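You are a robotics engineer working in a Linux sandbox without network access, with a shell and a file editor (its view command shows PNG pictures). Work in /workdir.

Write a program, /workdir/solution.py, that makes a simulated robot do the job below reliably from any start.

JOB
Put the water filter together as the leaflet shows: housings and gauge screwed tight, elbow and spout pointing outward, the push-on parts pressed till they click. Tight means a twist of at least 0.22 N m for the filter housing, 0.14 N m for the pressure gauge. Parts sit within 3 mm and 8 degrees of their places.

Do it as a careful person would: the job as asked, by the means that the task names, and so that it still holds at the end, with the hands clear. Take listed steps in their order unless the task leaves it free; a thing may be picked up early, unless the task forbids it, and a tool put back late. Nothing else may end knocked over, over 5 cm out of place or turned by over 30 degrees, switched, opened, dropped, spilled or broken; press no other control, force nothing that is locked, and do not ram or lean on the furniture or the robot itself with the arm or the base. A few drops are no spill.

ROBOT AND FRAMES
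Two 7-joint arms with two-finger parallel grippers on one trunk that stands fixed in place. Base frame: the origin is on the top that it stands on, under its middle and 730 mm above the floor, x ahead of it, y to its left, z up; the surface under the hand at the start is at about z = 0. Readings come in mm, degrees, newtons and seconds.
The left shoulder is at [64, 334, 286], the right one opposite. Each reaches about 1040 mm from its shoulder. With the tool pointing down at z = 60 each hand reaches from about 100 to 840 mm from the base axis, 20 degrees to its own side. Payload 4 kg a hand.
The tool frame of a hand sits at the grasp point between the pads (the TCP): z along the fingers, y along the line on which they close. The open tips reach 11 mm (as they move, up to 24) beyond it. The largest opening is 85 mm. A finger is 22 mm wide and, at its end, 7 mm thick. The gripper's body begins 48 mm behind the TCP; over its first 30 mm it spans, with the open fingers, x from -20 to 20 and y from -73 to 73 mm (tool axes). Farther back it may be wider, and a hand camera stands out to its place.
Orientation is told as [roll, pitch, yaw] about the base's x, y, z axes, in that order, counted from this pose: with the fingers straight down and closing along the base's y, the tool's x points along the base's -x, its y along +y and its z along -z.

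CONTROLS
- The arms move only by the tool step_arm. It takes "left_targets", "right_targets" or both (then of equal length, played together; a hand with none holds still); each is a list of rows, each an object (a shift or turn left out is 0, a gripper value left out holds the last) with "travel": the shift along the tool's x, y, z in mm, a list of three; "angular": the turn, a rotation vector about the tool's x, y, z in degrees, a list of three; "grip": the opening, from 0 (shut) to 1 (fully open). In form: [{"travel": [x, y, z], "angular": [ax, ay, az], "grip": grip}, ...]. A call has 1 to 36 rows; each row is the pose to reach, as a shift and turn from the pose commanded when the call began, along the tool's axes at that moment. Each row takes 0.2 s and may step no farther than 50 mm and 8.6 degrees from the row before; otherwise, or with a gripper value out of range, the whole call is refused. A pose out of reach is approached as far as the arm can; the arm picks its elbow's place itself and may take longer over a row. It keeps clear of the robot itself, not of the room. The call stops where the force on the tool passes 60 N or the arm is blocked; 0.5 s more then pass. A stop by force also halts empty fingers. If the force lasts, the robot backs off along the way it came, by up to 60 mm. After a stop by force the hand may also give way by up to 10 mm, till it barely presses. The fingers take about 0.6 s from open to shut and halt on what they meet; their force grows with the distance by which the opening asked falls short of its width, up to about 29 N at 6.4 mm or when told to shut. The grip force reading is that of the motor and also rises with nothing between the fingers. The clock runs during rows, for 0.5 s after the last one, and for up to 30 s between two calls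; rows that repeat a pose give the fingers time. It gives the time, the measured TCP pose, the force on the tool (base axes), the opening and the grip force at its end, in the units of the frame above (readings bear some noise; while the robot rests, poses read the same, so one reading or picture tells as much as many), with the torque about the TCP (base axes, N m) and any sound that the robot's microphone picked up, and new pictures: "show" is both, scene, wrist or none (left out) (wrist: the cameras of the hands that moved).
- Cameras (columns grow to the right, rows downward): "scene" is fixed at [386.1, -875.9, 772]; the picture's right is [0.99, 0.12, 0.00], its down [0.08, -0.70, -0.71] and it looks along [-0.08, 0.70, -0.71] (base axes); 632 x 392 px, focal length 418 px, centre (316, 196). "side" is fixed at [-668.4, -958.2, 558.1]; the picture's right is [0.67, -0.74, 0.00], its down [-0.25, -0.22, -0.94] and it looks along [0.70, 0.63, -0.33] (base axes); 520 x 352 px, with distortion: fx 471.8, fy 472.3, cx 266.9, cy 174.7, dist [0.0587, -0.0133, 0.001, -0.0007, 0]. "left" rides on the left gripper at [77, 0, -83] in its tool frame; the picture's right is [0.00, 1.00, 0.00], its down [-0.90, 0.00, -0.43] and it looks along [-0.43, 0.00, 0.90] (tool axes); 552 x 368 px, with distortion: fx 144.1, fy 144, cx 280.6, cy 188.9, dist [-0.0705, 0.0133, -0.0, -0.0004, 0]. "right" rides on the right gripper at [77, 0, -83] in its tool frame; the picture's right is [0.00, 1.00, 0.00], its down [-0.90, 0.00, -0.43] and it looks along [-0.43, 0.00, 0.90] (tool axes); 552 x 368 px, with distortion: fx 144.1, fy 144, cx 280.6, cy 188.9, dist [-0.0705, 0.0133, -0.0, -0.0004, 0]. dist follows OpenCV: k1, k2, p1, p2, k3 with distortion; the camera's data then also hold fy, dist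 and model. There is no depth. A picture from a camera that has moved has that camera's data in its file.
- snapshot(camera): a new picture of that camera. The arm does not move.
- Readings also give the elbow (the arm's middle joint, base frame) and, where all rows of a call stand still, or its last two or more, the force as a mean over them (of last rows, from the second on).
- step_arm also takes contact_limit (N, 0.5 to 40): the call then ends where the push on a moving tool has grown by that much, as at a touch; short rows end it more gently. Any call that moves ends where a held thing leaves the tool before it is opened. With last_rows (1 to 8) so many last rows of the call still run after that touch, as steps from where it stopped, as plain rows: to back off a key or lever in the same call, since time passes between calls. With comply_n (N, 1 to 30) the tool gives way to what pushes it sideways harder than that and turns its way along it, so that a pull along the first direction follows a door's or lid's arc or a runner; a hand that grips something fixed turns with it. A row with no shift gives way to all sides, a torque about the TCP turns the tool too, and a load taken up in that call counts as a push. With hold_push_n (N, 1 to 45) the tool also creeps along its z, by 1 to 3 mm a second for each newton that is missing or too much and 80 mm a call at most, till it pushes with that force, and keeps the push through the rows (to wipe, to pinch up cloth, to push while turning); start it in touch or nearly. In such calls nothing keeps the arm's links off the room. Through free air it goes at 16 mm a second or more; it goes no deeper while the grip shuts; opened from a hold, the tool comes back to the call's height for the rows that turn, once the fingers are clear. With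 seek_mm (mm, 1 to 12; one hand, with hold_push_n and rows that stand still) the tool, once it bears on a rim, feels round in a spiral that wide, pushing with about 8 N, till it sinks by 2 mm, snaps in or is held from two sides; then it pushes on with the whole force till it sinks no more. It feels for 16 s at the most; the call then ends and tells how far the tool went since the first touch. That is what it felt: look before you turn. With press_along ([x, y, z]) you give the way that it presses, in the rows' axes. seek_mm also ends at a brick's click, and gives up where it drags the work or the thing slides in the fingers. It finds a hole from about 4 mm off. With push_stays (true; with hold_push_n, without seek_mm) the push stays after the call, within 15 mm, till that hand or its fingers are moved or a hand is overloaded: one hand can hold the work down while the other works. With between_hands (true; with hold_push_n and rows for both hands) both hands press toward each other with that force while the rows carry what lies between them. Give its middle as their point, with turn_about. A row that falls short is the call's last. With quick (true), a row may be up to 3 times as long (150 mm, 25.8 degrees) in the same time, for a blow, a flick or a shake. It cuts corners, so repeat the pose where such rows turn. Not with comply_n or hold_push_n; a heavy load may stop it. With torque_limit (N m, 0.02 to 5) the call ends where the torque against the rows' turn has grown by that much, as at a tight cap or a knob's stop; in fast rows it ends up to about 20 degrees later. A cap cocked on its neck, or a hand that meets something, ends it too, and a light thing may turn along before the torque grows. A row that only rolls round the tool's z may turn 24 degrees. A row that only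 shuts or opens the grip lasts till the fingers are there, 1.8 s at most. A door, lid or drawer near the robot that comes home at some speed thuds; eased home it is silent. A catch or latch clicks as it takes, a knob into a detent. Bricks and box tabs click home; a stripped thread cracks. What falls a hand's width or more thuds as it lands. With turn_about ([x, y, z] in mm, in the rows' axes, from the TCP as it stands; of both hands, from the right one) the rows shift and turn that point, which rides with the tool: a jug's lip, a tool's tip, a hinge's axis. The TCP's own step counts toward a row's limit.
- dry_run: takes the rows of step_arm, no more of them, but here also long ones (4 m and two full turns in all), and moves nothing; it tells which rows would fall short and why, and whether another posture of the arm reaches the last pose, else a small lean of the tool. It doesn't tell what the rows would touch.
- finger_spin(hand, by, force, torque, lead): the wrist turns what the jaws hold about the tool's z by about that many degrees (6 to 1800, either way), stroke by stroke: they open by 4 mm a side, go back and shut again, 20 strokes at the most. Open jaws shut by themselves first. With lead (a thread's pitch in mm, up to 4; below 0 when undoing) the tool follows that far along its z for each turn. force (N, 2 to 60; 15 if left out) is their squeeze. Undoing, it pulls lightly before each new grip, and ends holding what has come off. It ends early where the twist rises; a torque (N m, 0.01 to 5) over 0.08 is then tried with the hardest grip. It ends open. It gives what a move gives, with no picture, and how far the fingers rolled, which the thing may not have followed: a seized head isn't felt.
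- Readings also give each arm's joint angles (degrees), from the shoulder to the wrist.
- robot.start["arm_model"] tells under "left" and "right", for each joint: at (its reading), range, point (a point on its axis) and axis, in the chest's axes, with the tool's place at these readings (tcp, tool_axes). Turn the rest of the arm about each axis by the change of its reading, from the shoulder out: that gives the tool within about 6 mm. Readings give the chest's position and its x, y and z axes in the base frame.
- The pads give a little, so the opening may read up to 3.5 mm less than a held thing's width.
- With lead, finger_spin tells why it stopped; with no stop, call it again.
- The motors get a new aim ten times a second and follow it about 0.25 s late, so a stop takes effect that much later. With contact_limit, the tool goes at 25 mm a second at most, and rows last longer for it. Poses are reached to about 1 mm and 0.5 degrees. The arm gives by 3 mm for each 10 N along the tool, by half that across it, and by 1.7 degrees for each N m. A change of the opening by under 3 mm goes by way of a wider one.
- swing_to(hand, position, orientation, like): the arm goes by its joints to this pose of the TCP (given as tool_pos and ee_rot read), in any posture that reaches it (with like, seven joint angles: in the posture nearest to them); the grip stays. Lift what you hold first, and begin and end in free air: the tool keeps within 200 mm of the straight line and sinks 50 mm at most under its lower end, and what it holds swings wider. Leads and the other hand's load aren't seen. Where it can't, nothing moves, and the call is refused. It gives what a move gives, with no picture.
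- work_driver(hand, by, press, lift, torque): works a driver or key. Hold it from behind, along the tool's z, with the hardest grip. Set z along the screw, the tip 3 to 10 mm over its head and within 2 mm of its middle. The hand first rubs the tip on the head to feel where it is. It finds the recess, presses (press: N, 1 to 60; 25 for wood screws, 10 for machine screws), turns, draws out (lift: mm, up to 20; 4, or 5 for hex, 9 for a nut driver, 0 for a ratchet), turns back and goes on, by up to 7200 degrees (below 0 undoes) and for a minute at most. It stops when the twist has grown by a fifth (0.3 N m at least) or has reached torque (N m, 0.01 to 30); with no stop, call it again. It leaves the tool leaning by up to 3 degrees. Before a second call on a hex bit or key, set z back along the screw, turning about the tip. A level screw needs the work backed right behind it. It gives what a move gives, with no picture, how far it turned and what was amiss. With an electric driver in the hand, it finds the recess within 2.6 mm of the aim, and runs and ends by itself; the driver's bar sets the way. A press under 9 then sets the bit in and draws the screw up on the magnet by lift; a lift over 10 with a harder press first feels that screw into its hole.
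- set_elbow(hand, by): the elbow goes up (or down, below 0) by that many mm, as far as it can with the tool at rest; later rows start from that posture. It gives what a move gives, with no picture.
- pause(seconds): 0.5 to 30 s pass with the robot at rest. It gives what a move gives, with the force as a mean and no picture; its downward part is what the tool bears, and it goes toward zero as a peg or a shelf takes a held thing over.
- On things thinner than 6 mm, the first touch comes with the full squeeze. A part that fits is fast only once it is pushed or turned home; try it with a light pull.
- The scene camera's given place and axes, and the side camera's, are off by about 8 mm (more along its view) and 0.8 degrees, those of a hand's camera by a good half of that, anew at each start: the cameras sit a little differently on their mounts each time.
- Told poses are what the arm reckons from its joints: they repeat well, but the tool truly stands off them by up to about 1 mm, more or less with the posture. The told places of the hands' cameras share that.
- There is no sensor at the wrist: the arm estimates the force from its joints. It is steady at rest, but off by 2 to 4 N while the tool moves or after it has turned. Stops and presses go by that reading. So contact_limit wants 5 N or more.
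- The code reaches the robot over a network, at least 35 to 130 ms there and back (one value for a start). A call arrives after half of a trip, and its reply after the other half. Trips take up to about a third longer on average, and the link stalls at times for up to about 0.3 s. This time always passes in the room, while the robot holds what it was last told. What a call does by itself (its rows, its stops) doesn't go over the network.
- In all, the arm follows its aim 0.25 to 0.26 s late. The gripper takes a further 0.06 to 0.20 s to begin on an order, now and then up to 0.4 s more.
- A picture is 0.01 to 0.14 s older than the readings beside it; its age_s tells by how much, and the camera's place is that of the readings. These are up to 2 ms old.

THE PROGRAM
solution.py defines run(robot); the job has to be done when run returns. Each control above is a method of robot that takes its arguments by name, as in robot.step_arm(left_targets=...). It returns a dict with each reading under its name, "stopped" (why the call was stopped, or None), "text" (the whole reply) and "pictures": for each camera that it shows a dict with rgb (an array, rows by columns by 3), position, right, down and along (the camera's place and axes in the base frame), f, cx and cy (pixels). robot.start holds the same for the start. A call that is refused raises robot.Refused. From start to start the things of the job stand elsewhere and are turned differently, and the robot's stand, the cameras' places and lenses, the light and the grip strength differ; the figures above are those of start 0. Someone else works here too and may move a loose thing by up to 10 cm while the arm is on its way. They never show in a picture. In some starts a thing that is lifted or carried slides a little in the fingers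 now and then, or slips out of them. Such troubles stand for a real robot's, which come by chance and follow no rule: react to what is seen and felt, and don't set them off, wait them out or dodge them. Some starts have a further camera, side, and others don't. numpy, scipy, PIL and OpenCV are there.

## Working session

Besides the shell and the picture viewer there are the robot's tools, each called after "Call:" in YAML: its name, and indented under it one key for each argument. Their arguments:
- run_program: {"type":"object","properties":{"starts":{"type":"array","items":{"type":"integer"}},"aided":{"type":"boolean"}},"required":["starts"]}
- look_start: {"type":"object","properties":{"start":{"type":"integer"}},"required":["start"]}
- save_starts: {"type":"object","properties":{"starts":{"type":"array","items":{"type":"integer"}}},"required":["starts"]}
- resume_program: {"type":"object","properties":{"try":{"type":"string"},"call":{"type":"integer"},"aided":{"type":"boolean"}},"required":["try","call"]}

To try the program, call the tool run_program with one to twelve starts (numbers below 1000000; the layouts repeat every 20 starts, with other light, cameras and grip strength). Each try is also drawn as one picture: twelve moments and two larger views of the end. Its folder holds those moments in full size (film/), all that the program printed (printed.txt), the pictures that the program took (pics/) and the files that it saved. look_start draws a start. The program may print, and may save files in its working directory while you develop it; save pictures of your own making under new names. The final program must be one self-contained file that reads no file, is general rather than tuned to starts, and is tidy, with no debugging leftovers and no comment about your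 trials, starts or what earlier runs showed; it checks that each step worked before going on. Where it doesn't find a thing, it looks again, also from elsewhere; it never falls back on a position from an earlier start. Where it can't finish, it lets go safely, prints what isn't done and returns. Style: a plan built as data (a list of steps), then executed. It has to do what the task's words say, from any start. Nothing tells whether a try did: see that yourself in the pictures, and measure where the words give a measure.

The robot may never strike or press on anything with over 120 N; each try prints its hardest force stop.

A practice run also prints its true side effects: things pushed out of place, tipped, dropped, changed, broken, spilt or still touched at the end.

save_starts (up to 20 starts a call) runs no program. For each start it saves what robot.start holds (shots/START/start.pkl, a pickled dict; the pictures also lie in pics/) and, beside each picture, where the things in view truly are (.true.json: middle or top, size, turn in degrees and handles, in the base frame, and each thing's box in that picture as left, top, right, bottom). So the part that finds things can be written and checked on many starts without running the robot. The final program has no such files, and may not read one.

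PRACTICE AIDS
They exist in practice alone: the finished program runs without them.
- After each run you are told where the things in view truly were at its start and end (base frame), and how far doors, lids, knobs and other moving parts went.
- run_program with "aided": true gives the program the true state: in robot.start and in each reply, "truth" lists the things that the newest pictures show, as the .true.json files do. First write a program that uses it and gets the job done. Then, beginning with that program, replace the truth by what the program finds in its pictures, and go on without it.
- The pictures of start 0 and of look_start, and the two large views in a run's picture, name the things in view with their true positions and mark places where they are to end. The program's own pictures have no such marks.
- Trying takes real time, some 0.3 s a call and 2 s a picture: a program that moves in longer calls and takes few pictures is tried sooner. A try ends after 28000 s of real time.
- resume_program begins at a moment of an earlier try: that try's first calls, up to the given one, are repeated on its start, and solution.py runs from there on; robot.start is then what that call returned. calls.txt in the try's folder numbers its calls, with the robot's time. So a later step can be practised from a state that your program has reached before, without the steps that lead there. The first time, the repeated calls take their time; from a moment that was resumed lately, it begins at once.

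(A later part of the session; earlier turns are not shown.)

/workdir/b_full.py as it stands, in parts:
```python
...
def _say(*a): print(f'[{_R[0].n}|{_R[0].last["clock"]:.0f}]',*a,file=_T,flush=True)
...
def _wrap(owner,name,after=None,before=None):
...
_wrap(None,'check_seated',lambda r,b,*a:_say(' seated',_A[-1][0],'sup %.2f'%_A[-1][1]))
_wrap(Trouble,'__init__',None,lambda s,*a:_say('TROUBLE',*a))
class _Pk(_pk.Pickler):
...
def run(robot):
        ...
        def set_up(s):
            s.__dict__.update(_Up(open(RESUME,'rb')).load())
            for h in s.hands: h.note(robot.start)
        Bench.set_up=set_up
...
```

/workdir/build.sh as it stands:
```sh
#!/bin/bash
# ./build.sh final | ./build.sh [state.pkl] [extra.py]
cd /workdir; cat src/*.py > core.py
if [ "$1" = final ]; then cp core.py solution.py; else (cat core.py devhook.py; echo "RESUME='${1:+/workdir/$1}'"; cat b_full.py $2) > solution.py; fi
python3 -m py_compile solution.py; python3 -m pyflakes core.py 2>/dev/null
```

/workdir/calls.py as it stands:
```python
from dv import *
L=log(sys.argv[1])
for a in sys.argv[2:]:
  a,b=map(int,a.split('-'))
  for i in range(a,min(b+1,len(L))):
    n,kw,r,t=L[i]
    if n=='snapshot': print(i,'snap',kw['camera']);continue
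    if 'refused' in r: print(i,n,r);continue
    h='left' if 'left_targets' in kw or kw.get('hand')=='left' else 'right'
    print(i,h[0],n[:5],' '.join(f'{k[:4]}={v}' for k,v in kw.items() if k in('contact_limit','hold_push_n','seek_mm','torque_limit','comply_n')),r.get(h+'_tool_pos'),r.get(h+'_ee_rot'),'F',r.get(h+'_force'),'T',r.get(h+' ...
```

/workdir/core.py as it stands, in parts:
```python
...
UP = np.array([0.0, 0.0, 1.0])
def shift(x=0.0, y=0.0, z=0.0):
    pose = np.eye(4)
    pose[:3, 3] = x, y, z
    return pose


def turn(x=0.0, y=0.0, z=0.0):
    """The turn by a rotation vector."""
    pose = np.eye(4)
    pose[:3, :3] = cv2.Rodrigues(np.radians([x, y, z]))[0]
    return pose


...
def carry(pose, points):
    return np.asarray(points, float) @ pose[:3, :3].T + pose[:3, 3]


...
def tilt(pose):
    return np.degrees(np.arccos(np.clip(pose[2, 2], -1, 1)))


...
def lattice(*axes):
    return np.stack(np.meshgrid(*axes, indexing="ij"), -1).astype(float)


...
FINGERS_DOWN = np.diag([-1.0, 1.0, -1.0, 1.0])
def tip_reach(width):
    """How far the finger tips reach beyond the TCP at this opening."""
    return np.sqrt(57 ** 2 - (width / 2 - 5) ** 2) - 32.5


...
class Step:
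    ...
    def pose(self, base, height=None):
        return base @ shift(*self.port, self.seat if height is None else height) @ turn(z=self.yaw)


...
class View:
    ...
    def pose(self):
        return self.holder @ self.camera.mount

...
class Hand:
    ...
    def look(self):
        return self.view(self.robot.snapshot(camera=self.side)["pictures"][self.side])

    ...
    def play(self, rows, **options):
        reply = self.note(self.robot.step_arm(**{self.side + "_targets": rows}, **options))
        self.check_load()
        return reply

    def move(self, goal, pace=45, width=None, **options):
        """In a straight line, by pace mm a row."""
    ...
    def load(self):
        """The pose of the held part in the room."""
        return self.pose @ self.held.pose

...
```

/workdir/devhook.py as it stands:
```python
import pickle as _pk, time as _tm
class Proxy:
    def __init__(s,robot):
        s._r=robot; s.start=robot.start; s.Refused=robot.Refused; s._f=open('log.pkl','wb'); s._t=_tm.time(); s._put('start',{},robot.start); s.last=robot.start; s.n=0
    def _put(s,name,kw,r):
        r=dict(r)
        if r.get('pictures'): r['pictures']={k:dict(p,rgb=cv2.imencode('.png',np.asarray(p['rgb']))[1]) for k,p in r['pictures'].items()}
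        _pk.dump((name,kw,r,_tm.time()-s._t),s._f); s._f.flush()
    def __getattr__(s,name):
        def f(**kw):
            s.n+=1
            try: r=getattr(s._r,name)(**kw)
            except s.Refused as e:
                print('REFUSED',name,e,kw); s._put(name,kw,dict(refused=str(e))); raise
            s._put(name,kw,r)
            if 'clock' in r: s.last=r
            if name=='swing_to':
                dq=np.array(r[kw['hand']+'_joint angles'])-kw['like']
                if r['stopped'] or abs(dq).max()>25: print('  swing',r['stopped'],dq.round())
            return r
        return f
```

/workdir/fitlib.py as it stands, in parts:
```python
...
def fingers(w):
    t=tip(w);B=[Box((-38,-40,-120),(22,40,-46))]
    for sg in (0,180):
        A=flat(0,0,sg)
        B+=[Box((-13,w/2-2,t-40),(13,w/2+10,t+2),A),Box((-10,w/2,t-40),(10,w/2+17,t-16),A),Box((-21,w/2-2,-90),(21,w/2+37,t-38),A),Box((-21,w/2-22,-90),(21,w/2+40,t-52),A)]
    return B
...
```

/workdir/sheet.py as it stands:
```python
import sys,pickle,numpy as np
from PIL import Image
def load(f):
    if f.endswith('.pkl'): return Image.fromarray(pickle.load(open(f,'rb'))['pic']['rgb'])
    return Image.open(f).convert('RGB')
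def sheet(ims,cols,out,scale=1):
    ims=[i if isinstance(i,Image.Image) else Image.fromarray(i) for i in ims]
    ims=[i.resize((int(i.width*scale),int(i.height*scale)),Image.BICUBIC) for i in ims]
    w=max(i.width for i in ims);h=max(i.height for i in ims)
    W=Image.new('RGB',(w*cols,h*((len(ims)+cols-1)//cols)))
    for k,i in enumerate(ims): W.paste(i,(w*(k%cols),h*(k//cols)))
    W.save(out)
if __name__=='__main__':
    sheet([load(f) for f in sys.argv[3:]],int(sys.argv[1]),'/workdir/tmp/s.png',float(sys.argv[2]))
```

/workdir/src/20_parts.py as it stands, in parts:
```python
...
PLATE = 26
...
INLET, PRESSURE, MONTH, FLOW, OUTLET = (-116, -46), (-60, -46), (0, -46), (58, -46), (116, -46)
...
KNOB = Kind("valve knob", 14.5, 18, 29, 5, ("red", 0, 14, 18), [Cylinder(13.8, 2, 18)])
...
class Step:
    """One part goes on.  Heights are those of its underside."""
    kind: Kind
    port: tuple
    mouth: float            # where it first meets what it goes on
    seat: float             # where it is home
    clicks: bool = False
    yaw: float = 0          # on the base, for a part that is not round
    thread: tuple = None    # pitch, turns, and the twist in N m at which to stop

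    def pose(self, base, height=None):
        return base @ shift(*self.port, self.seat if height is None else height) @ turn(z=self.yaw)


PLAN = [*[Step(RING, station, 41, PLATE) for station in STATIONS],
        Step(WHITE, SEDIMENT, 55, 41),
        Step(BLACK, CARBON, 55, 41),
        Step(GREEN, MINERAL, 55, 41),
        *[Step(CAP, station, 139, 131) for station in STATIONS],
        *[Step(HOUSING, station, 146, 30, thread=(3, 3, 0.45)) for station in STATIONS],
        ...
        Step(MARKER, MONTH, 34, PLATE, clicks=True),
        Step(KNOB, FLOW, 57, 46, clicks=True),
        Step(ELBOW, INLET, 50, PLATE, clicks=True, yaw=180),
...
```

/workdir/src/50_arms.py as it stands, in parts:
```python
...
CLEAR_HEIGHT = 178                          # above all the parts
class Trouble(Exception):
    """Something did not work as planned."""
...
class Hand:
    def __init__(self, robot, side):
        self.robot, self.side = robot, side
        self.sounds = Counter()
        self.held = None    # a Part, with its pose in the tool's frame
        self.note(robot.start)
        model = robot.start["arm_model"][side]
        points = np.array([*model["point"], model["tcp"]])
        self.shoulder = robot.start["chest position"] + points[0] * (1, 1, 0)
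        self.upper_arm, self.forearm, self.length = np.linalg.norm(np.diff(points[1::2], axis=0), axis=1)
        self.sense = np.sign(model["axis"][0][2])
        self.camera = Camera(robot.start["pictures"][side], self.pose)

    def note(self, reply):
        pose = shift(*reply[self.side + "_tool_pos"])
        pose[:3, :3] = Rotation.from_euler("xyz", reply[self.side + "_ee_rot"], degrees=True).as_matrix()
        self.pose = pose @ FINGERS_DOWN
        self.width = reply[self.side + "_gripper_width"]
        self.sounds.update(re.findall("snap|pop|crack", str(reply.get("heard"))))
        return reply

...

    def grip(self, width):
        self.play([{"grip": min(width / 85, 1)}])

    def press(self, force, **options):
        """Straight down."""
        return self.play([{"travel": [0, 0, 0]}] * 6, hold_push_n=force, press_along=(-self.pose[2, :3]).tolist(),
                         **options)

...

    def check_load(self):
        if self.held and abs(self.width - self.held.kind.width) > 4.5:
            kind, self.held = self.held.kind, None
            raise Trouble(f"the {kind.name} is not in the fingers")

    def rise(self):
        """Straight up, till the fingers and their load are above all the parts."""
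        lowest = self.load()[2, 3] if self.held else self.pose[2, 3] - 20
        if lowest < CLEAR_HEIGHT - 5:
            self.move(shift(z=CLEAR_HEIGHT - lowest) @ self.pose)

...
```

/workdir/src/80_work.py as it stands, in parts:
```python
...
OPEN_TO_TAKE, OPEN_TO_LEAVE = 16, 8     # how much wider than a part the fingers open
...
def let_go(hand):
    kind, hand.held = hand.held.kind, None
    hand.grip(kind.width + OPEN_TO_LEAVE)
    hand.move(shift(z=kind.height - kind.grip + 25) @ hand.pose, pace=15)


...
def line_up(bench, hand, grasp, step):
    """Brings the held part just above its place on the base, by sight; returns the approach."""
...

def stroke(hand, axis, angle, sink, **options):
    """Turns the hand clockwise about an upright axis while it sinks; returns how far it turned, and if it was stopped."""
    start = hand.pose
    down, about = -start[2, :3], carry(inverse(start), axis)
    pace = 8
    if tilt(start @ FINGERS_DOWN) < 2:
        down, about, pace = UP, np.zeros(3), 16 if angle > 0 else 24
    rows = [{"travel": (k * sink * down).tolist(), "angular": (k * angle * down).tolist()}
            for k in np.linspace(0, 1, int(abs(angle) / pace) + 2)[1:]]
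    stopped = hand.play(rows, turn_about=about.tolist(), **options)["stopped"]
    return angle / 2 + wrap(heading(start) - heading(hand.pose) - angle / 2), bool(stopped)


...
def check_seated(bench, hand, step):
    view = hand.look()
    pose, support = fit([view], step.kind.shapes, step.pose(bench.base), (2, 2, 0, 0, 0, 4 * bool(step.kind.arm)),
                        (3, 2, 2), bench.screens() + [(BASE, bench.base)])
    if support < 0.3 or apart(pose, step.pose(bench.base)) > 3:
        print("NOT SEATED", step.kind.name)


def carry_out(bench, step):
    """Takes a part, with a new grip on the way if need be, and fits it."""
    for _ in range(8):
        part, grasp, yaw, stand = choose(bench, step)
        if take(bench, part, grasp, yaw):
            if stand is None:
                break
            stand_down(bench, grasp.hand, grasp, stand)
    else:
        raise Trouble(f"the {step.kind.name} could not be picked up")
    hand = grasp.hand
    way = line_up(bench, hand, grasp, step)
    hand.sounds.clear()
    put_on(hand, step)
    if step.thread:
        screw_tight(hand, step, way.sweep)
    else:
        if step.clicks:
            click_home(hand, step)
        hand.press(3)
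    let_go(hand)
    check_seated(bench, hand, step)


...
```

```bash
cd /workdir && cat runs/015_start40/trace.txt | grep -v -e follow -e load; python3 calls.py 015_start40 1-200 | grep -e "pop" -e "snap[ ,]*$" -e "snap [^lr]" | cut -c1-170
```

```text
[5|1292]  base True [ 0.1 -0.1 -0.   0.1] sup 0.67
[7|1296]    grip [ 236.  -127.6   54. ] [-2.7, 0.1, 1.2] 
[8|1297]    go [ 236.1 -127.6   54. ] [-3.6, -0.9, 0.1] 
[9|1298]    go [ 236.1 -127.6   54.1] [-3.7, -0.9, 0.1] 
[10|1300]    go [ 236.2 -127.1   56.1] [-3.8, -1.5, -0.5] pop
[11|1301]    go [ 236.2 -127.2   56.9] [-2.6, -0.9, -0.8] 
[12|1302]    go [ 236.2 -127.2   57. ] [-2.4, -0.6, -0.5] 
[13|1303]    go [ 236.1 -127.2   57.8] [-2.5, -0.6, -1.4] 
[14|1304]    go [ 235.9 -127.3   59.1] [-2.5, -0.7, -1.8] 
[15|1306]    go [ 236.1 -127.2   63.1] [-3.3, 0.3, -1.0] 
[16|1307]  press 7  [ 236.1 -127.2   63.1] -> [ 235.8 -127.5   54. ] snap 
[17|1309]  press 12  [ 235.8 -127.5   54. ] -> [ 235.8 -127.5   53.9]  
[18|1310]    go [ 235.8 -127.5   53.9] [-5.1, -1.1, 5.1] 
[19|1312]    go [ 235.8 -127.5   53.9] [-5.4, -1.0, -0.7] 
[20|1313]    go [ 236.5 -127.1   55.9] [-3.5, -0.2, -2.4] pop
[21|1314]    go [ 236.2 -127.1   57.7] [-3.3, -0.8, -2.4] 
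[22|1316]  press 7  [ 236.2 -127.1   57.7] -> [ 235.8 -127.8   54. ] snap 
[23|1318]  press 12  [ 235.8 -127.8   54. ] -> [ 235.8 -127.8   53.9]  
[24|1320]  press 3  [ 235.8 -127.8   53.9] -> [ 235.8 -127.8   53.8]  
[25|1321]    open [ 235.7 -127.9   53.7] [-3.0, -0.3, -1.6] 
[34|1340]  base True [-0.2 -1.   0.   0.1] sup 0.55
[36|1344]    grip [ 234.4 -188.1   65.1] [0.2, -0.8, 0.0] pop
[37|1345]    go [ 234.4 -188.2   65.1] [0.2, -0.7, 0.0] 
[38|1347]    go [ 233.7 -187.5   65.3] [-0.4, 0.0, -2.1] snap
[39|1348]    go [ 233.8 -187.5   65.3] [-0.6, -0.7, -4.1] 
[40|1349]    go [ 234.5 -188.4   69.2] [-1.1, 0.0, -0.7] pop
[41|1350]    go [ 234.5 -188.4   69.3] [-0.9, 0.2, -0.6] 
[42|1351]    go [ 234.5 -188.4   69.5] [0.0, -0.4, -0.2] 
[43|1353]    go [ 234.2 -188.2   70.2] [1.0, -1.6, -0.9] 
[44|1354]    go [ 234.5 -188.2   74.6] [0.7, -1.2, -1.1] 
[45|1356]  press 7  [ 234.5 -188.2   74.6] -> [ 233.9 -187.4   65.3] snap 
[46|1357]  press 12  [ 233.9 -187.4   65.3] -> [ 234.  -187.5   65.3]  
[47|1359]    go [ 234.  -187.5   65.3] [-1.6, 3.6, 9.4] 
[48|1360]    go [ 234.  -187.4   65.3] [-1.0, 2.6, 6.0] 
[49|1361]    go [ 234.  -187.4   65.3] [-0.4, 1.3, 2.3] 
[50|1362]    go [ 234.  -187.4   65.3] [-0.9, 0.7, -1.9] 
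[51|1364]  press 7  [ 234.  -187.4   65.3] -> [ 234.  -187.5   65.3]  
[52|1366]  press 12  [ 234.  -187.5   65.3] -> [ 234.  -187.5   65.2]  
[53|1368]  press 2  [ 234.  -187.5   65.2] -> [ 234.  -187.5   65.2]  
[54|1369]    go [ 234.  -187.5   65.2] [-0.9, 2.1, 2.0] 
[55|1370]    go [ 234.  -187.5   65.3] [-2.6, 1.6, 0.4] 
[56|1372]    go [ 234.  -187.5   65.3] [-2.7, 1.2, 0.5] 
[57|1373]    go [ 234.5 -188.3   65.3] [-1.0, 0.2, 0.8] pop
[58|1374]    go [ 234.4 -188.3   65. ] [0.9, 0.0, 2.8] 
[59|1375]    go [ 234.4 -188.3   65. ] [1.1, -0.6, 3.2] 
[60|1377]  press 10  [ 234.4 -188.3   65. ] -> [ 234.  -187.9   65. ] snap 
[61|1379]  press 3  [ 234.  -187.9   65. ] -> [ 234.  -187.9   65. ]  
[62|1380]    open [ 234.  -187.8   64.9] [1.6, -1.3, 0.4] 
[63|1382] STEP 17 valve knob real 137
[63|1382] CHOOSE 17 valve knob [154.9 -52.3   0.    0. ] left lean -8 tw 0 yaw -40 via None
[74|1406]  base True [-0.8 -0.3  0.  -0.6] sup 0.78
[76|1407]  base True [-0.4  0.1  0.   0.1] sup 0.70
[78|1410]    down [ 235.  -187.    80.2] [1.6, -1.1, 0.2] 
[79|1411]    grip [ 234.  -186.2   80.2] [0.1, -0.6, 0.1] pop
[82|1414]    grip [ 234.6 -187.8   98.1] [0.1, 0.6, -1.4] 
[83|1417]    down [ 234.5 -187.6   89.5] [-0.7, 0.2, 2.0] snap
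[84|1418]  press 8  [ 234.5 -187.6   89.5] -> [ 234.4 -187.9   89.3]  
[85|1420]  press 15  [ 234.4 -187.9   89.3] -> [ 234.8 -188.8   88.9]  
[86|1422]  press 3  [ 234.8 -188.8   88.9] -> [ 234.6 -188.    89.3]  
[88|1424]    grip [ 234.5 -186.9   97.9] [0.6, -0.2, 0.6] 
[90|1426]    grip [ 234.2 -186.5   76.4] [1.4, 0.3, 1.2] 
[91|1427]    go [ 234.2 -186.5   76.4] [1.5, 0.3, 1.0] 
[92|1429]    go [ 234.5 -186.6   77.9] [0.9, -0.6, 0.4] 
[93|1430]    go [ 234.3 -186.9   78.4] [0.7, -1.1, -0.9] 
[94|1431]    go [ 234.5 -186.8   79.4] [0.7, -0.9, -0.4] 
[95|1432]    go [ 234.4 -186.9   80.2] [0.6, -0.6, -0.8] 
[96|1433]    go [ 234.4 -186.8   80. ] [0.7, -1.1, -1.2] 
[97|1435]    go [ 234.5 -186.9   80.9] [1.4, -1.0, -1.2] 
[98|1436]    go [ 234.5 -187.    89.2] [0.1, -0.4, -0.8] 
[99|1437]    go [ 234.5 -186.5   97.2] [-0.3, 0.1, 0.6] 
10 r step_  [236.2, -127.1, 56.1] [-0.2, -8.2, -39.8] F [-3.8, -1.5, -0.5] T 0.0 w 33.9 pop 
16 r step_ hold=7 [235.8, -127.5, 54.0] [-0.3, -8.2, -39.8] F [-5.0, -1.5, 7.6] T 0.05 w 33.9 snap 
20 r step_  [236.5, -127.1, 55.9] [-0.2, -8.2, -39.8] F [-3.5, -0.2, -2.4] T 0.01 w 33.9 pop 
22 r step_ hold=7 [235.8, -127.8, 54.0] [-0.4, -8.2, -39.8] F [-4.7, -2.6, 7.3] T 0.02 w 33.9 snap 
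36 l step_  [234.4, -188.1, 65.1] [-0.2, -14.8, 0.1] F [0.2, -0.8, 0.0] T -0.14 w 15.9 pop 
38 l step_  [233.7, -187.5, 65.3] [-0.2, -14.8, 0.2] F [-0.4, 0.0, -2.1] T 0.0 w 15.9 snap 
40 l step_  [234.5, -188.4, 69.2] [-0.2, -14.7, 0.1] F [-1.1, 0.0, -0.7] T -0.15 w 15.9 pop 
45 l step_ hold=7 [233.9, -187.4, 65.3] [-0.2, -14.9, 0.2] F [-0.9, 2.9, 7.1] T -0.08 w 15.9 snap 
57 l step_  [234.5, -188.3, 65.3] [-0.2, -14.6, 0.1] F [-1.0, 0.2, 0.8] T -0.25 w 15.9 pop 
60 l step_ hold=10 [234.0, -187.9, 65.0] [-0.1, -14.8, 0.2] F [-0.6, 2.3, 9.5] T -0.05 w 15.9 snap 
79 l step_  [234.0, -186.2, 80.2] [-0.2, 7.7, 159.6] F [0.1, -0.6, 0.1] T -0.21 w 36.9 pop 
```

```bash
cd /workdir && ls runs/015_start40/film runs/015_start40/pics; python3 - <<'E'
from PIL import Image
from sheet import sheet
ims=[]
for r in ('014','015'):
    im=Image.open(f'runs/{r}_start40/film.png').convert('RGB')
    import glob
    f=sorted(glob.glob(f'runs/{r}_start40/film/*.png'))[-1];a=Image.open(f).convert('RGB');print(a.size)
    k=a.width/632
    ims.append(a.crop((int(260*k),int(170*k),int(380*k),int(270*k))).resize((600,500),Image.BICUBIC))
sheet(ims,2,'tmp/s.png')
E
```

```text
runs/015_start40/film:
00_1285s.png
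01_1285s.png
02_1353s.png
03_1353s.png
04_1353s.png
05_1353s.png
06_1424s.png
07_1424s.png
08_1424s.png
09_1424s.png
10_1437s.png
11_1437s.png

runs/015_start40/pics:
714_right.json
714_right.png
719_right.json
719_right.png
748_left.json
748_left.png
780_left.json
780_left.png
782_left.json
782_left.png
785_left.json
785_left.png
789_left.json
789_left.png
791_left.json
791_left.png
796_left.json
796_left.png
(640, 400)
(640, 400)
```

View /workdir/tmp/s.png

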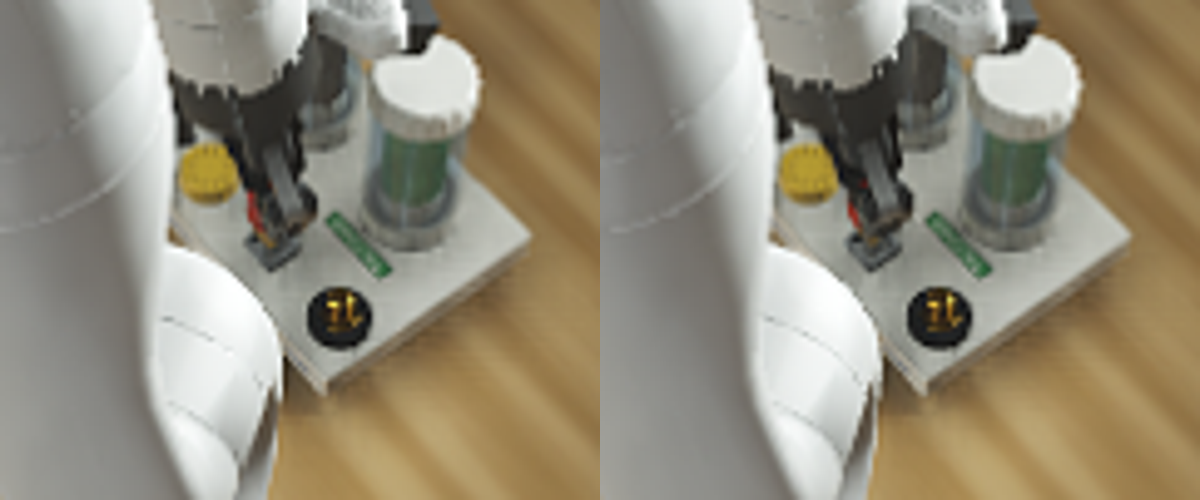

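```bash
cd /workdir && cat > x_knob.py <<'E'
def put_on(hand, step):
    def rep(n,r): _say('  ',n,hand.pose[:3,3]-at[:3,3],r[hand.side+'_force'],r.get('heard') or '')
    def by(d,**k): return hand.play([{"travel":(np.array(d)@hand.pose[:3,:3]).tolist()}],**k)
    def grip(w): rep('grip',hand.play([{"grip":w/85}]))
    at=step.pose(_B[0].base)[:3,3]-hand.load()[:3,3];at=shift(*at)@hand.pose
    held,hand.held=hand.held,None
    def creep(off):
        hand.sounds.clear()
        for z in (17,15,13.5): hand.move(shift(*off,z)@at)
        ref=hand.pose[:2,3].copy();path=[]
        while hand.pose[2,3]-at[2,3]>4 and len(path)<18 and not hand.sounds:
            d=hand.pose[:2,3]-ref;ref=ref+d
            r=by((*d,-.8));path.append('%.1f,%.1f,%.1f|%.0f'%(*(hand.pose[:3,3]-at[:3,3]),r[hand.side+'_force'][2]))
        _say('creep',off,*path,dict(hand.sounds))
    def touch(n=14):
        hand.sounds.clear();path=[]
        while len(path)<n and not hand.sounds:
            r=by((0,0,-.6));path.append('%.1f|%.0f'%(hand.pose[2,3]-at[2,3],r[hand.side+'_force'][2]))
        rep('up',by((0,0,10)))
        _say('touch',*path,dict(hand.sounds))
    def relatch():
        hand.move(shift(z=20)@at@shift(0,8,0));hand.move(shift(z=13)@at@shift(0,8,0));touch(8)
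        if not hand.sounds['snap']:
            hand.move(shift(z=20)@at@shift(0,19.5,0));hand.move(shift(z=8.5)@at@shift(0,19.5,0));touch(10)
    for off in ((0,0),(1.5,0),(0,-1.5),(-1.5,0),(0,1.5),(3,0)):
        creep(off);rep('up',by((0,0,14)))
        if hand.sounds['pop']: relatch()
    creep((0,0));grip(37);by((0,0,20));grip(12);hand.move(shift(z=17)@at);touch()
    grip(37);hand.move(at);grip(0);rep('up',by((0,0,3)));rep('down',by((0,0,-3)))
    for k in range(5): rep('side',by(carry(hand.pose,(0,1,0))-hand.pose[:3,3]))
    for k in range(5): rep('up',by((0,0,2)))
    rep('up',by((0,0,25)));hand.look()
    raise SystemExit
_B=[]
_wrap(None,'choose',None,lambda b,s:_B.append(b))
E
./build.sh runs/010_start40/state_657.pkl x_knob.py
```

```text
(no output)
```

Call:
resume_program:
  try: "010_start40"
  call: 657

```text
start 40: the program ran to its end; ended at 1496 s after 233 calls; force stops 0; side effects: wf valve is still touched; picture: runs/016_start40/film.png
truly, at the start (base frame, mm): filter base middle [283.0, -129.0, 28.0], turned -90.0 degrees; sealing ring middle [210.0, 235.0, 19.0], turned 89.0 degrees; white cartridge middle [369.0, 322.0, 49.0], turned 127.0 degrees; centering cap middle [125.0, 163.0, 8.0], turned 114.0 degrees; sealing ring middle [209.0, 155.0, 19.0], turned 89.0 degrees; black cartridge middle [385.0, 141.0, 49.0], turned 9.0 degrees; centering cap middle [294.0, 266.0, 8.0], turned -4.0 degrees; sealing ring middle [208.0, 75.0, 19.0], turned 89.0 degrees; green cartridge middle [361.0, 72.0, 49.0], turned -62.0 degrees; centering cap middle [289.0, 63.0, 8.0], turned 12.0 degrees; inlet screen middle [434.0, -252.0, 12.0], turned 129.0 degrees; spout collar middle [351.0, -431.0, 4.0], turned 11.0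 degrees; filter housing middle [507.0, -293.0, 62.0], turned -7.0 degrees; filter housing middle [554.0, -408.0, 62.0], turned 14.0 degrees; filter housing middle [128.0, -529.0, 62.0], turned -110.0 degrees; inlet elbow middle [183.0, -391.0, 20.0], turned -178.0 degrees
truly, at the end (base frame, mm): filter base middle [283.0, -129.0, 28.0], turned -90.0 degrees; black cartridge middle [313.0, -129.0, 90.0], turned -11.0 degrees; green cartridge middle [313.0, -214.0, 90.0], turned -92.0 degrees; inlet screen middle [237.0, -12.0, 38.0], turned 140.0 degrees; spout collar middle [237.0, -245.0, 30.0], turned -3.0 degrees; filter housing middle [313.0, -214.0, 92.0], turned 132.0 degrees; filter housing middle [313.0, -129.0, 92.0], turned 167.0 degrees; filter housing middle [312.0, -44.0, 92.0], turned 110.0 degrees; inlet elbow middle [183.0, -391.0, 20.0], turned -178.0 degrees; pressure gauge middle [236.0, -69.0, 43.0], turned 36.0 degrees; month marker middle [237.0, -129.0, 33.0], turned -84.0 degrees; valve core middle [235.0, -191.0, 76.0], turned -1.0 degrees; flow knob middle [223.0, -226.0, 41.0], turned 47.0 degrees; filter spout middle [82.0, 5.0, 70.0], turned -93.0 degrees; ring board middle [210.0, 189.0, 12.0], turned -91.0 degrees
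```

```bash
cd /workdir && cat runs/016_start40/trace.txt | grep -v -e follow -e load
```

```text
[1|1286] STEP 17 valve knob real 1
[1|1286] CHOOSE 17 valve knob [154.9 -52.3   0.    0. ] left lean -8 tw 0 yaw -40 via None
[19|1319]  base True [-0.8 -1.6  0.  -0.3] sup 0.79
[21|1320]  base True [-1.5 -0.4  0.  -0.1] sup 0.68
[43|1338] creep (0, 0) 0.5,0.1,12.5|1 0.3,0.1,11.5|1 0.3,0.1,11.6|1 -0.0,0.2,11.2|3 -0.1,0.1,11.2|5 -0.2,0.1,11.2|5 -0.1,-0.1,11.1|7 -0.1,-0.3,11.1|10 -0.2,-0.4,11.1|9 -0.2,-0.7,11.1|11 -0.2,-0.9,11.2|11 -0.1,-1.2,11.2|13 -0.1,-1.4,11.0|14 0.1,-2.3,10.7|15 0.1,-3.0,10.4|17 0.4,-3.5,9.7|18 0.5,-4.0,9.6|17 0.7,-5.0,9.4|18 {}
[44|1339]    up [-0.1 -3.3 12.8] [0.1, -0.5, 1.1] 
[65|1356] creep (1.5, 0) 0.5,-0.1,12.5|0 0.5,-0.4,11.2|-0 0.5,-0.4,11.3|-0 0.5,-0.5,10.1|0 0.5,-0.8,9.8|2 0.5,-0.8,9.7|3 0.5,-1.0,9.7|5 0.7,-1.2,9.4|6 0.7,-1.4,9.4|6 0.5,-1.7,9.4|8 0.7,-2.0,9.2|10 1.3,-2.7,9.2|12 1.5,-3.2,9.1|11 1.6,-3.4,9.1|13 1.6,-4.2,9.3|14 2.1,-5.0,8.8|15 2.5,-5.4,8.5|15 3.1,-6.6,7.8|16 {}
[66|1357]    up [ 3.4 -5.2 12.9] [-0.3, -0.2, 0.2] 
[87|1374] creep (0, -1.5) 0.2,-1.0,13.5|1 0.1,-0.7,12.3|1 0.2,-0.9,11.4|1 -0.2,-1.0,10.3|1 -0.7,-1.7,10.2|1 -0.6,-1.5,9.1|1 -0.6,-1.6,9.0|3 -0.6,-1.7,8.9|3 -0.5,-1.9,8.8|5 -0.4,-2.5,8.7|7 -0.2,-2.9,8.7|7 -0.1,-3.4,8.5|9 0.2,-4.1,8.4|10 0.6,-4.7,8.2|12 0.9,-5.6,7.9|12 1.0,-6.6,7.9|14 1.2,-7.3,7.8|15 1.5,-8.2,7.6|16 {}
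[88|1375]    up [ 1.  -7.3 13.7] [0.9, -0.9, 0.5] 
[109|1392] creep (-1.5, 0) -1.3,0.1,12.2|0 -1.3,0.2,12.1|1 -1.4,-0.2,11.1|0 -1.5,0.0,10.1|0 -1.7,-0.1,9.2|1 -1.7,0.0,9.2|1 -1.7,-0.1,9.1|3 -1.6,-0.4,9.0|4 -1.2,-0.7,8.9|6 -1.1,-1.1,8.8|6 -1.0,-1.6,8.7|8 -0.8,-2.1,8.6|9 -0.5,-2.9,8.3|10 -0.3,-3.4,8.2|11 -0.1,-4.2,8.2|13 0.5,-5.0,8.1|12 0.7,-5.7,7.9|15 1.1,-6.5,7.7|17 {}
[110|1393]    up [ 1.1 -5.3 13.4] [-0.5, -0.5, 0.7] 
[125|1406] creep (0, 1.5) 0.1,1.3,11.8|-0 0.2,1.3,11.0|0 0.2,1.4,11.1|0 0.2,1.1,9.7|0 0.1,0.8,9.1|2 0.1,0.8,9.0|3 0.2,0.6,8.9|5 0.3,0.3,8.9|5 0.8,-0.3,8.5|6 1.0,-0.5,8.4|7 1.4,-1.3,8.5|8 1.4,-1.5,2.8|1 {'pop': 1}
[126|1406]    up [ 1.3 -1.2 17.5] [0.1, -0.6, 1.2] 
[137|1415]    up [-3.3 -6.7 17.9] [0.0, -0.6, 1.3] 
[137|1415] touch 12.2|2 11.0|3 11.3|2 10.3|2 9.9|3 9.8|4 9.8|4 8.4|5 {'snap': 1}
[152|1428] creep (3, 0) 3.5,0.7,13.1|1 3.5,0.7,11.6|1 3.4,0.5,10.5|1 3.6,0.6,9.5|1 3.6,0.6,9.7|1 3.5,0.7,8.4|1 3.6,0.4,7.7|2 3.5,0.3,6.8|1 3.4,0.1,5.6|1 3.4,0.1,5.6|0 3.5,0.2,4.4|1 3.5,0.1,3.3|1 {}
[153|1428]    up [ 3.2  1.  17.1] [1.0, -0.8, 0.3] pop
[164|1437]    up [-2.4 -7.2 18.7] [0.5, -1.0, -0.4] 
[164|1437] touch 12.9|1 13.0|1 11.8|0 10.8|0 10.9|0 9.8|0 10.0|-0 8.5|-0 {}
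[176|1447]    up [ -6.4 -18.   13.6] [1.2, -0.9, 1.0] 
[176|1447] touch 8.0|-0 8.0|-0 7.0|0 7.2|0 5.9|0 5.5|2 5.5|3 5.4|3 5.5|5 {'snap': 1}
[197|1464] creep (0, 0) 0.5,-0.2,12.7|1 -0.0,-0.6,11.5|0 -0.2,-1.5,11.0|1 -0.8,-2.1,9.6|1 -0.6,-2.0,9.8|1 -0.9,-2.1,8.9|1 -1.1,-2.6,8.7|3 -1.3,-3.4,8.5|5 -1.3,-3.9,8.5|5 -1.4,-4.3,8.4|6 -1.2,-4.8,8.2|8 -1.1,-5.3,8.6|8 -1.1,-6.3,8.0|10 -1.0,-7.3,8.3|12 -0.8,-8.3,7.9|12 -0.7,-9.3,7.7|13 -0.4,-10.5,7.7|14 -0.2,-11.7,7.4|16 {}
[198|1466]    grip [ -0.6 -11.8   7.7] [0.5, -0.3, 0.8] 
[200|1469]    grip [ -0.8 -10.4  19. ] [1.1, 0.7, 0.3] 
[216|1482]    up [-0.6 -0.3 18.5] [1.0, -0.5, 0.4] 
[216|1482] touch 16.1|0 16.1|0 14.9|1 15.0|1 13.8|1 13.9|1 12.9|1 11.9|1 11.9|1 10.8|1 10.9|1 9.8|1 8.6|1 8.7|1 {}
[217|1483]    grip [-0.3 -0.3 18.4] [0.1, -0.3, 0.8] 
[219|1485]    grip [0.4 0.1 0.2] [2.3, 1.5, 0.8] pop
[220|1486]    up [0.3 0.9 0.2] [3.8, 1.0, -5.6] snap
[221|1487]    down [0.4 0.9 0.2] [3.5, 3.6, 0.4] 
[222|1487]    side [0.4 0.8 0.2] [2.7, 6.2, 0.5] 
[223|1488]    side [0.3 0.7 0.2] [3.2, 7.5, 0.4] 
[224|1489]    side [0.3 0.7 0.2] [3.4, 7.4, 0.5] 
[225|1490]    side [0.3 0.6 0.2] [2.8, 10.2, 0.9] 
[226|1491]    side [0.3 0.5 0.2] [3.6, 11.1, 1.6] 
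[227|1492]    up [0.3 0.5 0.2] [3.8, 9.8, -2.0] 
[228|1492]    up [0.3 0.5 0.2] [4.2, 8.6, -5.4] 
[229|1493]    up [-1.1 -5.3  8.1] [1.3, 1.2, 1.5] pop
[230|1494]    up [-1.1 -4.9  7.6] [0.8, -0.9, 0.2] 
[231|1495]    up [-1.2 -5.  10.5] [1.1, -0.3, 0.9] 
[232|1496]    up [-1.6 -4.4 35.2] [0.5, 0.0, 0.4] 
```

```bash
cd /workdir && python3 - <<'E'
p='src/50_arms.py';s=open(p).read()
s=s.replace("self.sounds = Counter()","self.sounds = []")
s=s.replace('''self.sounds.update(re.findall("snap|pop|crack", str(reply.get("heard"))))''','''self.sounds += re.findall("snap|pop|crack", str(reply.get("heard")))''')
s=s.replace('''    def grip(self, width):''','''    def lift(self, height, **options):
        return self.move(shift(z=height) @ self.pose, **options)

    def grip(self, width):''')
s=s.replace("self.move(shift(z=CLEAR_HEIGHT - lowest) @ self.pose)","self.lift(CLEAR_HEIGHT - lowest)")
s=s.replace('''    def check_load(self):''','''    def tips(self):
        """The lowest edge of the finger tips."""
        return carry(self.pose, (np.copysign(11, -self.pose[2, 0]), 0, tip_reach(self.width)))

    def check_load(self):''')
open(p,'w').write(s)
p='src/20_parts.py';s=open(p).read()
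s=s.replace('''    clicks: bool = False
''','''    clicks: bool = False
    frail: bool = False     # what it goes on unlatches at a small strain
''')
s=s.replace("Step(KNOB, FLOW, 57, 46, clicks=True)","Step(KNOB, FLOW, 57, 46, clicks=True, frail=True)")
open(p,'w').write(s)
p='src/80_work.py';s=open(p).read()
a=s.index('def put_on');b=s.index('def stroke')
s=s[:a]+'''def peck(hand, aim):
    """A part that has caught on a rim is lifted and set down at ever new spots round the aim, till it sinks."""
    caught = hand.pose[2, 3]
    spots = lattice(range(-3, 4), range(-3, 4)).reshape(-1, 2) @ ((0.8, 0), (0.4, 0.7))
    for spot in sorted(spots, key=np.linalg.norm)[:37]:
        hand.lift(5)
        hand.move(shift(*spot, caught + 1.5 - aim[2, 3]) @ aim)
        hand.move(shift(*spot, caught - 3.5 - aim[2, 3]) @ aim, pace=2)
        if hand.pose[2, 3] < caught - 1.7:
            return
        caught = hand.pose[2, 3]
    raise Trouble(f"the {hand.held.kind.name} finds no way on")


def put_on(hand, step):
    """Lowers the held part to its seat or to the start of its thread; on a frail part it stops short of the seat."""
    aim = hand.pose
    rest = step.seat + (step.thread[0] * step.thread[1] if step.thread else 5 * step.frail)
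    end = aim[2, 3] - min(hand.load()[2, 3] - rest, hand.tips()[2] - PLATE)
    for _ in range(4):
        hand.lift(end - 1.5 - hand.pose[2, 3], pace=1.5 if step.frail else 3, contact_limit=6)
        if not step.frail:
            hand.press(7)
        if hand.pose[2, 3] < end + 3:
            return
        peck(hand, aim)
    raise Trouble(f"the {step.kind.name} does not go on")


def press_till_click(hand, travel):
    """Goes down in small steps, so that the push ends with the click."""
    before = len(hand.sounds)
    for _ in range(travel):
        hand.lift(-1)
        if hand.sounds[before:]:
            break
    hand.lift(travel + 5)


def tap(hand, top):
    """Presses on a point with the edge of the shut fingers."""
    hand.grip(0)
    if tilt(hand.pose @ FINGERS_DOWN) < 4:
        hand.move(max(hand.pose @ turn(y=5), hand.pose @ turn(y=-5), key=hand.reaches))
    hand.move(shift(*(top + 3 * UP - hand.tips())) @ hand.pose, pace=10)
    press_till_click(hand, 11)


def twist_off(hand):
    """Frees the held part from a loose one to which it has latched."""
    hand.lift(3)
    start = hand.pose
    hand.move(start @ turn(z=20))
    hand.move(start)
    hand.lift(15, pace=3)


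def fit_gently(bench, hand, grasp, step):
    """Drops a part onto a frail one and taps it home.

    A frail part that has unlatched does not latch again under its load, so that is taken off first.
    """
    held = hand.held
    for _ in range(5):
        line_up(bench, hand, grasp, step)
        hand.sounds.clear()
        put_on(hand, step)
        seated = shift(z=step.seat - hand.load()[2, 3]) @ hand.pose
        if not hand.sounds:
            let_go(hand)
            if not hand.sounds:
                tap(hand, carry(seated @ held.pose, step.kind.height * UP))
            if hand.sounds == ["snap"]:
                return
            hand.move(shift(z=25) @ seated, width=step.kind.width + OPEN_TO_LEAVE)
            hand.move(seated, pace=5)
            hand.held = held
            hand.grip(0)
        twist_off(hand)
        for height in (step.mouth + 8, step.mouth + 2):
            hand.move(shift(z=height - step.seat) @ seated @ shift(y=8))
        press_till_click(hand, 9)
        if hand.sounds[-1:] == ["pop"]:
            break
    raise Trouble(f"the {step.kind.name} does not click home")


def click_home(hand, step):
    for force in (12, 20):
        if hand.sounds[-1:] == ["snap"]:
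            return
        hand.press(force)
    print("NO CLICK", step.kind.name, hand.sounds)


'''+s[b:]
a=s.index('    way = line_up(bench, hand, grasp, step)\n    hand.sounds.clear()\n    put_on(hand, step)\n    if step.thread')
s=s[:a]+'''    if step.frail:
        fit_gently(bench, hand, grasp, step)
        return check_seated(bench, hand, step)
'''+s[a:]
open(p,'w').write(s)
s=open('b_full.py').read()
s=s.replace("for h in s.hands: h.note(robot.start)","for h in s.hands: h.sounds=[];h.note(robot.start)")
s=s.replace("_wrap(Trouble,","""_wrap(None,'peck',lambda r,b,hand,aim:_say(' peck',(_R[0].n-b[0])//3,'caught %.1f'%b[1],'found',(hand.pose-aim)[:2,3],hand.sounds),lambda hand,aim:(_R[0].n,hand.load()[2,3]))
_wrap(None,'put_on',lambda r,b,hand,*a:_say(' on',hand.load()[:3,3],hand.sounds))
_wrap(None,'press_till_click',lambda r,b,hand,*a:_say(' click',_R[0].n-b,hand.sounds),lambda *a:_R[0].n)
_wrap(None,'twist_off',lambda r,b,hand,*a:_say(' twist_off',hand.sounds))
_wrap(Trouble,""")
open('b_full.py','w').write(s)
E
cat > x_knob.py <<'E'
_tap=tap;_n=[0]
def tap(hand,top):
    _tap(hand,top);_n[0]+=1;hand.look()
    if _n[0]<4: hand.sounds.append('x')
_to=twist_off
def twist_off(hand):
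    _to(hand);hand.look()
del PLAN[18:]
E
./build.sh runs/010_start40/state_657.pkl x_knob.py
```

```text
(no output)
```

Call:
resume_program:
  try: "010_start40"
  call: 657

```text
start 40: the program ran to its end; ended at 1361 s after 57 calls; force stops 0; side effects: wf knob is still touched; picture: runs/017_start40/film.png
truly, at the start (base frame, mm): filter base middle [283.0, -129.0, 28.0], turned -90.0 degrees; sealing ring middle [210.0, 235.0, 19.0], turned 89.0 degrees; white cartridge middle [369.0, 322.0, 49.0], turned 127.0 degrees; centering cap middle [125.0, 163.0, 8.0], turned 114.0 degrees; sealing ring middle [209.0, 155.0, 19.0], turned 89.0 degrees; black cartridge middle [385.0, 141.0, 49.0], turned 9.0 degrees; centering cap middle [294.0, 266.0, 8.0], turned -4.0 degrees; sealing ring middle [208.0, 75.0, 19.0], turned 89.0 degrees; green cartridge middle [361.0, 72.0, 49.0], turned -62.0 degrees; centering cap middle [289.0, 63.0, 8.0], turned 12.0 degrees; inlet screen middle [434.0, -252.0, 12.0], turned 129.0 degrees; spout collar middle [351.0, -431.0, 4.0], turned 11.0 degrees; filter housing middle [507.0, -293.0, 62.0], turned -7.0 degrees; filter housing middle [554.0, -408.0, 62.0], turned 14.0 degrees; filter housing middle [128.0, -529.0, 62.0], turned -110.0 degrees; inlet elbow middle [183.0, -391.0, 20.0], turned -178.0 degrees
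truly, at the end (base frame, mm): filter base middle [283.0, -129.0, 28.0], turned -90.0 degrees; white cartridge middle [312.0, -44.0, 90.0], turned 65.0 degrees; black cartridge middle [313.0, -129.0, 90.0], turned -11.0 degrees; green cartridge middle [313.0, -214.0, 90.0], turned -92.0 degrees; inlet screen middle [237.0, -12.0, 38.0], turned 140.0 degrees; spout collar middle [237.0, -245.0, 30.0], turned -3.0 degrees; filter housing middle [313.0, -214.0, 92.0], turned 132.0 degrees; filter housing middle [313.0, -129.0, 92.0], turned 167.0 degrees; filter housing middle [312.0, -44.0, 92.0], turned 109.0 degrees; inlet elbow middle [183.0, -391.0, 20.0], turned -178.0 degrees; pressure gauge middle [237.0, -69.0, 43.0], turned 36.0 degrees; month marker middle [237.0, -129.0, 33.0], turned -84.0 degrees; valve core middle [237.0, -187.0, 42.0], turned 2.0 degrees; flow knob middle [204.0, 534.0, 459.0], turned 12.0 degrees; filter spout middle [82.0, 5.0, 70.0], turned -93.0 degrees
Stopped: the valve knob does not click home
real 104
```

```bash
cd /workdir && cat runs/017_start40/trace.txt | grep -v -e follow
```

```text
[1|1286] STEP 17 valve knob real 1
[1|1286] CHOOSE 17 valve knob [154.9 -52.3   0.    0. ] left lean -8 tw 0 yaw -40 via None
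[19|1319]  load [ 1.   0.2 -0.   0.  -0.  -0. ] sup 0.67 0.68 [ 1.2 -0.2 -0.3  0.   0.7  0. ]
[19|1319]  base True [-0.7 -1.3  0.  -0.2] sup 0.80
[21|1320]  load [-0.1 -0.1  0.  -0.   0.   0. ] sup 0.64 0.64 [ 0.2  0.1 -0.5  0.  -1.2  0. ]
[21|1320]  base True [-0.8 -0.5  0.  -0. ] sup 0.66
[23|1324]  on [ 236.9 -187.6   50. ] []
[32|1332]  click 5 ['snap']
[40|1342]  twist_off ['snap', 'x', 'pop']
[53|1352]  click 10 ['snap', 'x', 'pop']
[53|1352] TROUBLE the valve knob does not click home
```

```bash
cd /workdir && python3 calls.py 017_start40 26-32 36-53 | cut -c1-120; python3 - <<'E'
p='src/80_work.py';s=open(p).read()
s=s.replace('''        if hand.sounds[-1:] == ["pop"]:
            break
''','')
s=s.replace("    for _ in range(5):\n        line_up","    for _ in range(8):\n        line_up")
open(p,'w').write(s)
E
cat > x_knob.py <<'E'
import dataclasses as _dc
_po=put_on;_n=[0]
def put_on(hand,step):
    _n[0]+=1
    if _n[0]<=3:
        _po(hand,_dc.replace(step,frail=False))
        if 'pop' not in hand.sounds: hand.move(hand.pose@shift(y=2));hand.move(hand.pose@shift(y=-2));hand.press(7)
    else:
        hand.move(shift(*[(1.5,0),(-1,1.5),(0,-2),(0,0),(0,0)][_n[0]-4])@hand.pose);_po(hand,step)
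_tap=tap
def tap(hand,top):
    _tap(hand,top)
    if _n[0]<7: hand.sounds.append('x')
_to=twist_off
def twist_off(hand):
    _to(hand);hand.look()
del PLAN[18:]
E
./build.sh runs/010_start40/state_657.pkl x_knob.py
```

```text
26 l step_  [233.9, -186.6, 117.7] [-0.1, 7.5, 159.8] F [1.2, 0.2, -0.3] T -0.07 w 0.0  
27 l step_  [244.1, -190.6, 92.3] [-0.2, 7.4, 159.8] F [0.0, -0.6, 0.5] T 0.04 w 0.0  
28 l step_  [244.3, -190.5, 91.5] [-0.1, 7.5, 159.8] F [0.7, -0.2, 0.8] T 0.03 w 0.0  
29 l step_  [244.3, -190.6, 90.3] [-0.1, 7.5, 159.8] F [1.0, 0.0, 0.6] T -0.06 w 0.0  
30 l step_  [244.3, -190.8, 90.1] [-0.1, 7.5, 159.8] F [0.7, -0.6, 1.3] T -0.04 w 0.0  
31 l step_  [244.3, -190.7, 89.2] [-0.1, 7.4, 159.8] F [0.1, -0.5, 2.9] T 0.05 w 0.0 snap 
32 l step_  [244.0, -190.8, 104.5] [-0.2, 7.4, 159.8] F [0.0, 0.1, 0.5] T -0.07 w 0.0  
36 l step_  [234.4, -186.7, 75.6] [-0.1, 7.5, 159.8] F [-0.1, -0.1, 0.7] T -0.07 w 28.8  
37 l step_  [234.8, -186.7, 78.8] [0.0, 7.5, 159.8] F [1.3, 0.9, 0.6] T -0.03 w 28.8 pop 
38 l step_  [234.5, -186.7, 78.8] [-3.0, 7.2, 139.9] F [0.0, 0.4, 0.3] T -0.19 w 28.8  
39 l step_  [234.4, -185.9, 79.0] [0.1, 7.5, 159.6] F [-1.3, 0.3, 0.1] T 0.0 w 28.8  
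40 l step_  [234.9, -186.2, 94.9] [0.1, 7.6, 159.5] F [0.1, 0.6, -0.8] T -0.17 w 28.8  
41 snap left
42 l step_  [230.8, -194.3, 94.2] [-0.1, 7.1, 160.0] F [0.1, 0.3, -1.2] T -0.1 w 28.8  
43 l step_  [231.9, -194.5, 89.4] [-0.4, 7.7, 160.0] F [0.3, -0.3, -0.6] T 0.08 w 28.8  
44 l step_  [231.7, -194.4, 87.7] [-0.4, 7.7, 160.0] F [0.5, -0.5, 0.0] T 0.13 w 28.8  
45 l step_  [231.8, -194.6, 86.7] [-0.4, 7.7, 160.0] F [-0.1, -0.2, 0.4] T 0.23 w 28.8  
46 l step_  [231.8, -194.7, 86.7] [-0.3, 7.7, 160.0] F [0.2, 0.6, 1.9] T 0.24 w 28.8  
47 l step_  [231.8, -194.7, 86.6] [-0.4, 7.7, 160.0] F [0.4, -0.1, 2.3] T 0.21 w 28.8  
48 l step_  [231.8, -194.9, 86.6] [-0.4, 7.7, 160.0] F [0.0, 0.4, 4.1] T 0.25 w 28.8  
49 l step_  [231.9, -195.1, 86.6] [-0.4, 7.7, 160.0] F [-0.3, 1.1, 6.0] T 0.23 w 28.8  
50 l step_  [231.9, -195.2, 86.2] [-0.3, 7.8, 160.0] F [-0.9, 0.7, 7.3] T 0.13 w 28.8  
51 l step_  [232.1, -195.3, 86.2] [-0.3, 7.8, 160.0] F [-1.1, 1.1, 8.5] T 0.11 w 28.8  
52 l step_  [232.3, -195.6, 86.1] [-0.3, 7.8, 160.0] F [-1.4, 1.7, 10.2] T 0.1 w 28.8  
53 l step_  [231.8, -193.8, 93.7] [-0.4, 7.6, 160.0] F [1.4, -0.1, 0.3] T -0.26 w 28.8  
```

Call:
resume_program:
  try: "010_start40"
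  call: 657

```text
start 40: the program ran to its end; ended at 1466 s after 164 calls; force stops 0; side effects: wf knob is still touched; picture: runs/018_start40/film.png
truly, at the start (base frame, mm): filter base middle [283.0, -129.0, 28.0], turned -90.0 degrees; sealing ring middle [210.0, 235.0, 19.0], turned 89.0 degrees; white cartridge middle [369.0, 322.0, 49.0], turned 127.0 degrees; centering cap middle [125.0, 163.0, 8.0], turned 114.0 degrees; sealing ring middle [209.0, 155.0, 19.0], turned 89.0 degrees; black cartridge middle [385.0, 141.0, 49.0], turned 9.0 degrees; centering cap middle [294.0, 266.0, 8.0], turned -4.0 degrees; sealing ring middle [208.0, 75.0, 19.0], turned 89.0 degrees; green cartridge middle [361.0, 72.0, 49.0], turned -62.0 degrees; centering cap middle [289.0, 63.0, 8.0], turned 12.0 degrees; inlet screen middle [434.0, -252.0, 12.0], turned 129.0 degrees; spout collar middle [351.0, -431.0, 4.0], turned 11.0 degrees; filter housing middle [507.0, -293.0, 62.0], turned -7.0 degrees; filter housing middle [554.0, -408.0, 62.0], turned 14.0 degrees; filter housing middle [128.0, -529.0, 62.0], turned -110.0 degrees; inlet elbow middle [183.0, -391.0, 20.0], turned -178.0 degrees
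truly, at the end (base frame, mm): filter base middle [283.0, -129.0, 28.0], turned -90.0 degrees; white cartridge middle [312.0, -44.0, 90.0], turned 65.0 degrees; black cartridge middle [313.0, -129.0, 90.0], turned -11.0 degrees; green cartridge middle [313.0, -214.0, 90.0], turned -92.0 degrees; inlet screen middle [237.0, -12.0, 38.0], turned 140.0 degrees; spout collar middle [237.0, -245.0, 30.0], turned -3.0 degrees; filter housing middle [313.0, -214.0, 92.0], turned 132.0 degrees; filter housing middle [313.0, -129.0, 92.0], turned 167.0 degrees; filter housing middle [312.0, -44.0, 92.0], turned 110.0 degrees; inlet elbow middle [183.0, -391.0, 20.0], turned -178.0 degrees; pressure gauge middle [236.0, -69.0, 43.0], turned 36.0 degrees; month marker middle [237.0, -129.0, 33.0], turned -84.0 degrees; flow knob middle [202.0, 533.0, 459.0], turned 16.0 degrees; filter spout middle [82.0, 5.0, 70.0], turned -93.0 degrees
Stopped: the valve knob finds no way on
real 291
```

```bash
cd /workdir && cat runs/018_start40/trace.txt | grep -v -e follow
```

```text
[1|1286] STEP 17 valve knob real 1
[1|1286] CHOOSE 17 valve knob [154.9 -52.3   0.    0. ] left lean -8 tw 0 yaw -40 via None
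[19|1318]  load [ 0.3  0.2 -0.  -0.  -0.   0. ] sup 0.68 0.68 [ 0.3 -0.2 -0.3  0.   1.   0. ]
[19|1318]  base True [-1.1 -1.3  0.  -0.3] sup 0.79
[21|1320]  load [-0.1 -0.1  0.   0.   0.   0. ] sup 0.67 0.70 [ 0.2  0.  -0.1  0.  -1.   0. ]
[21|1320]  base True [-0.5  0.2  0.   0.1] sup 0.70
[24|1325]  press 7  [ 237.4 -187.5   46.3] -> [ 237.3 -187.4   46.1] pop 
[24|1325]  on [ 237.3 -187.4   46.1] ['snap', 'pop']
[28|1330]  twist_off ['snap', 'pop']
[41|1340]  click 10 ['snap', 'pop']
[44|1343]  load [ 0.7  0.1 -0.  -0.  -0.  -0. ] sup 0.66 0.68 [ 0.7 -0.1 -0.   0.   1.1  0. ]
[44|1343]  base True [ 0.9 -0.4 -0.  -0. ] sup 0.80
[46|1344]  load [ 0.  -0.1  0.   0.   0.  -0. ] sup 0.64 0.63 [ 0.4  0.1 -0.3  0.  -1.2  0. ]
[46|1344]  base True [-0.8 -0.4  0.  -0. ] sup 0.68
[49|1350]  press 7  [ 237.1 -188.1   54.1] -> [ 237.3 -188.4   53.8]  
[160|1456] TROUBLE the valve knob finds no way on
```

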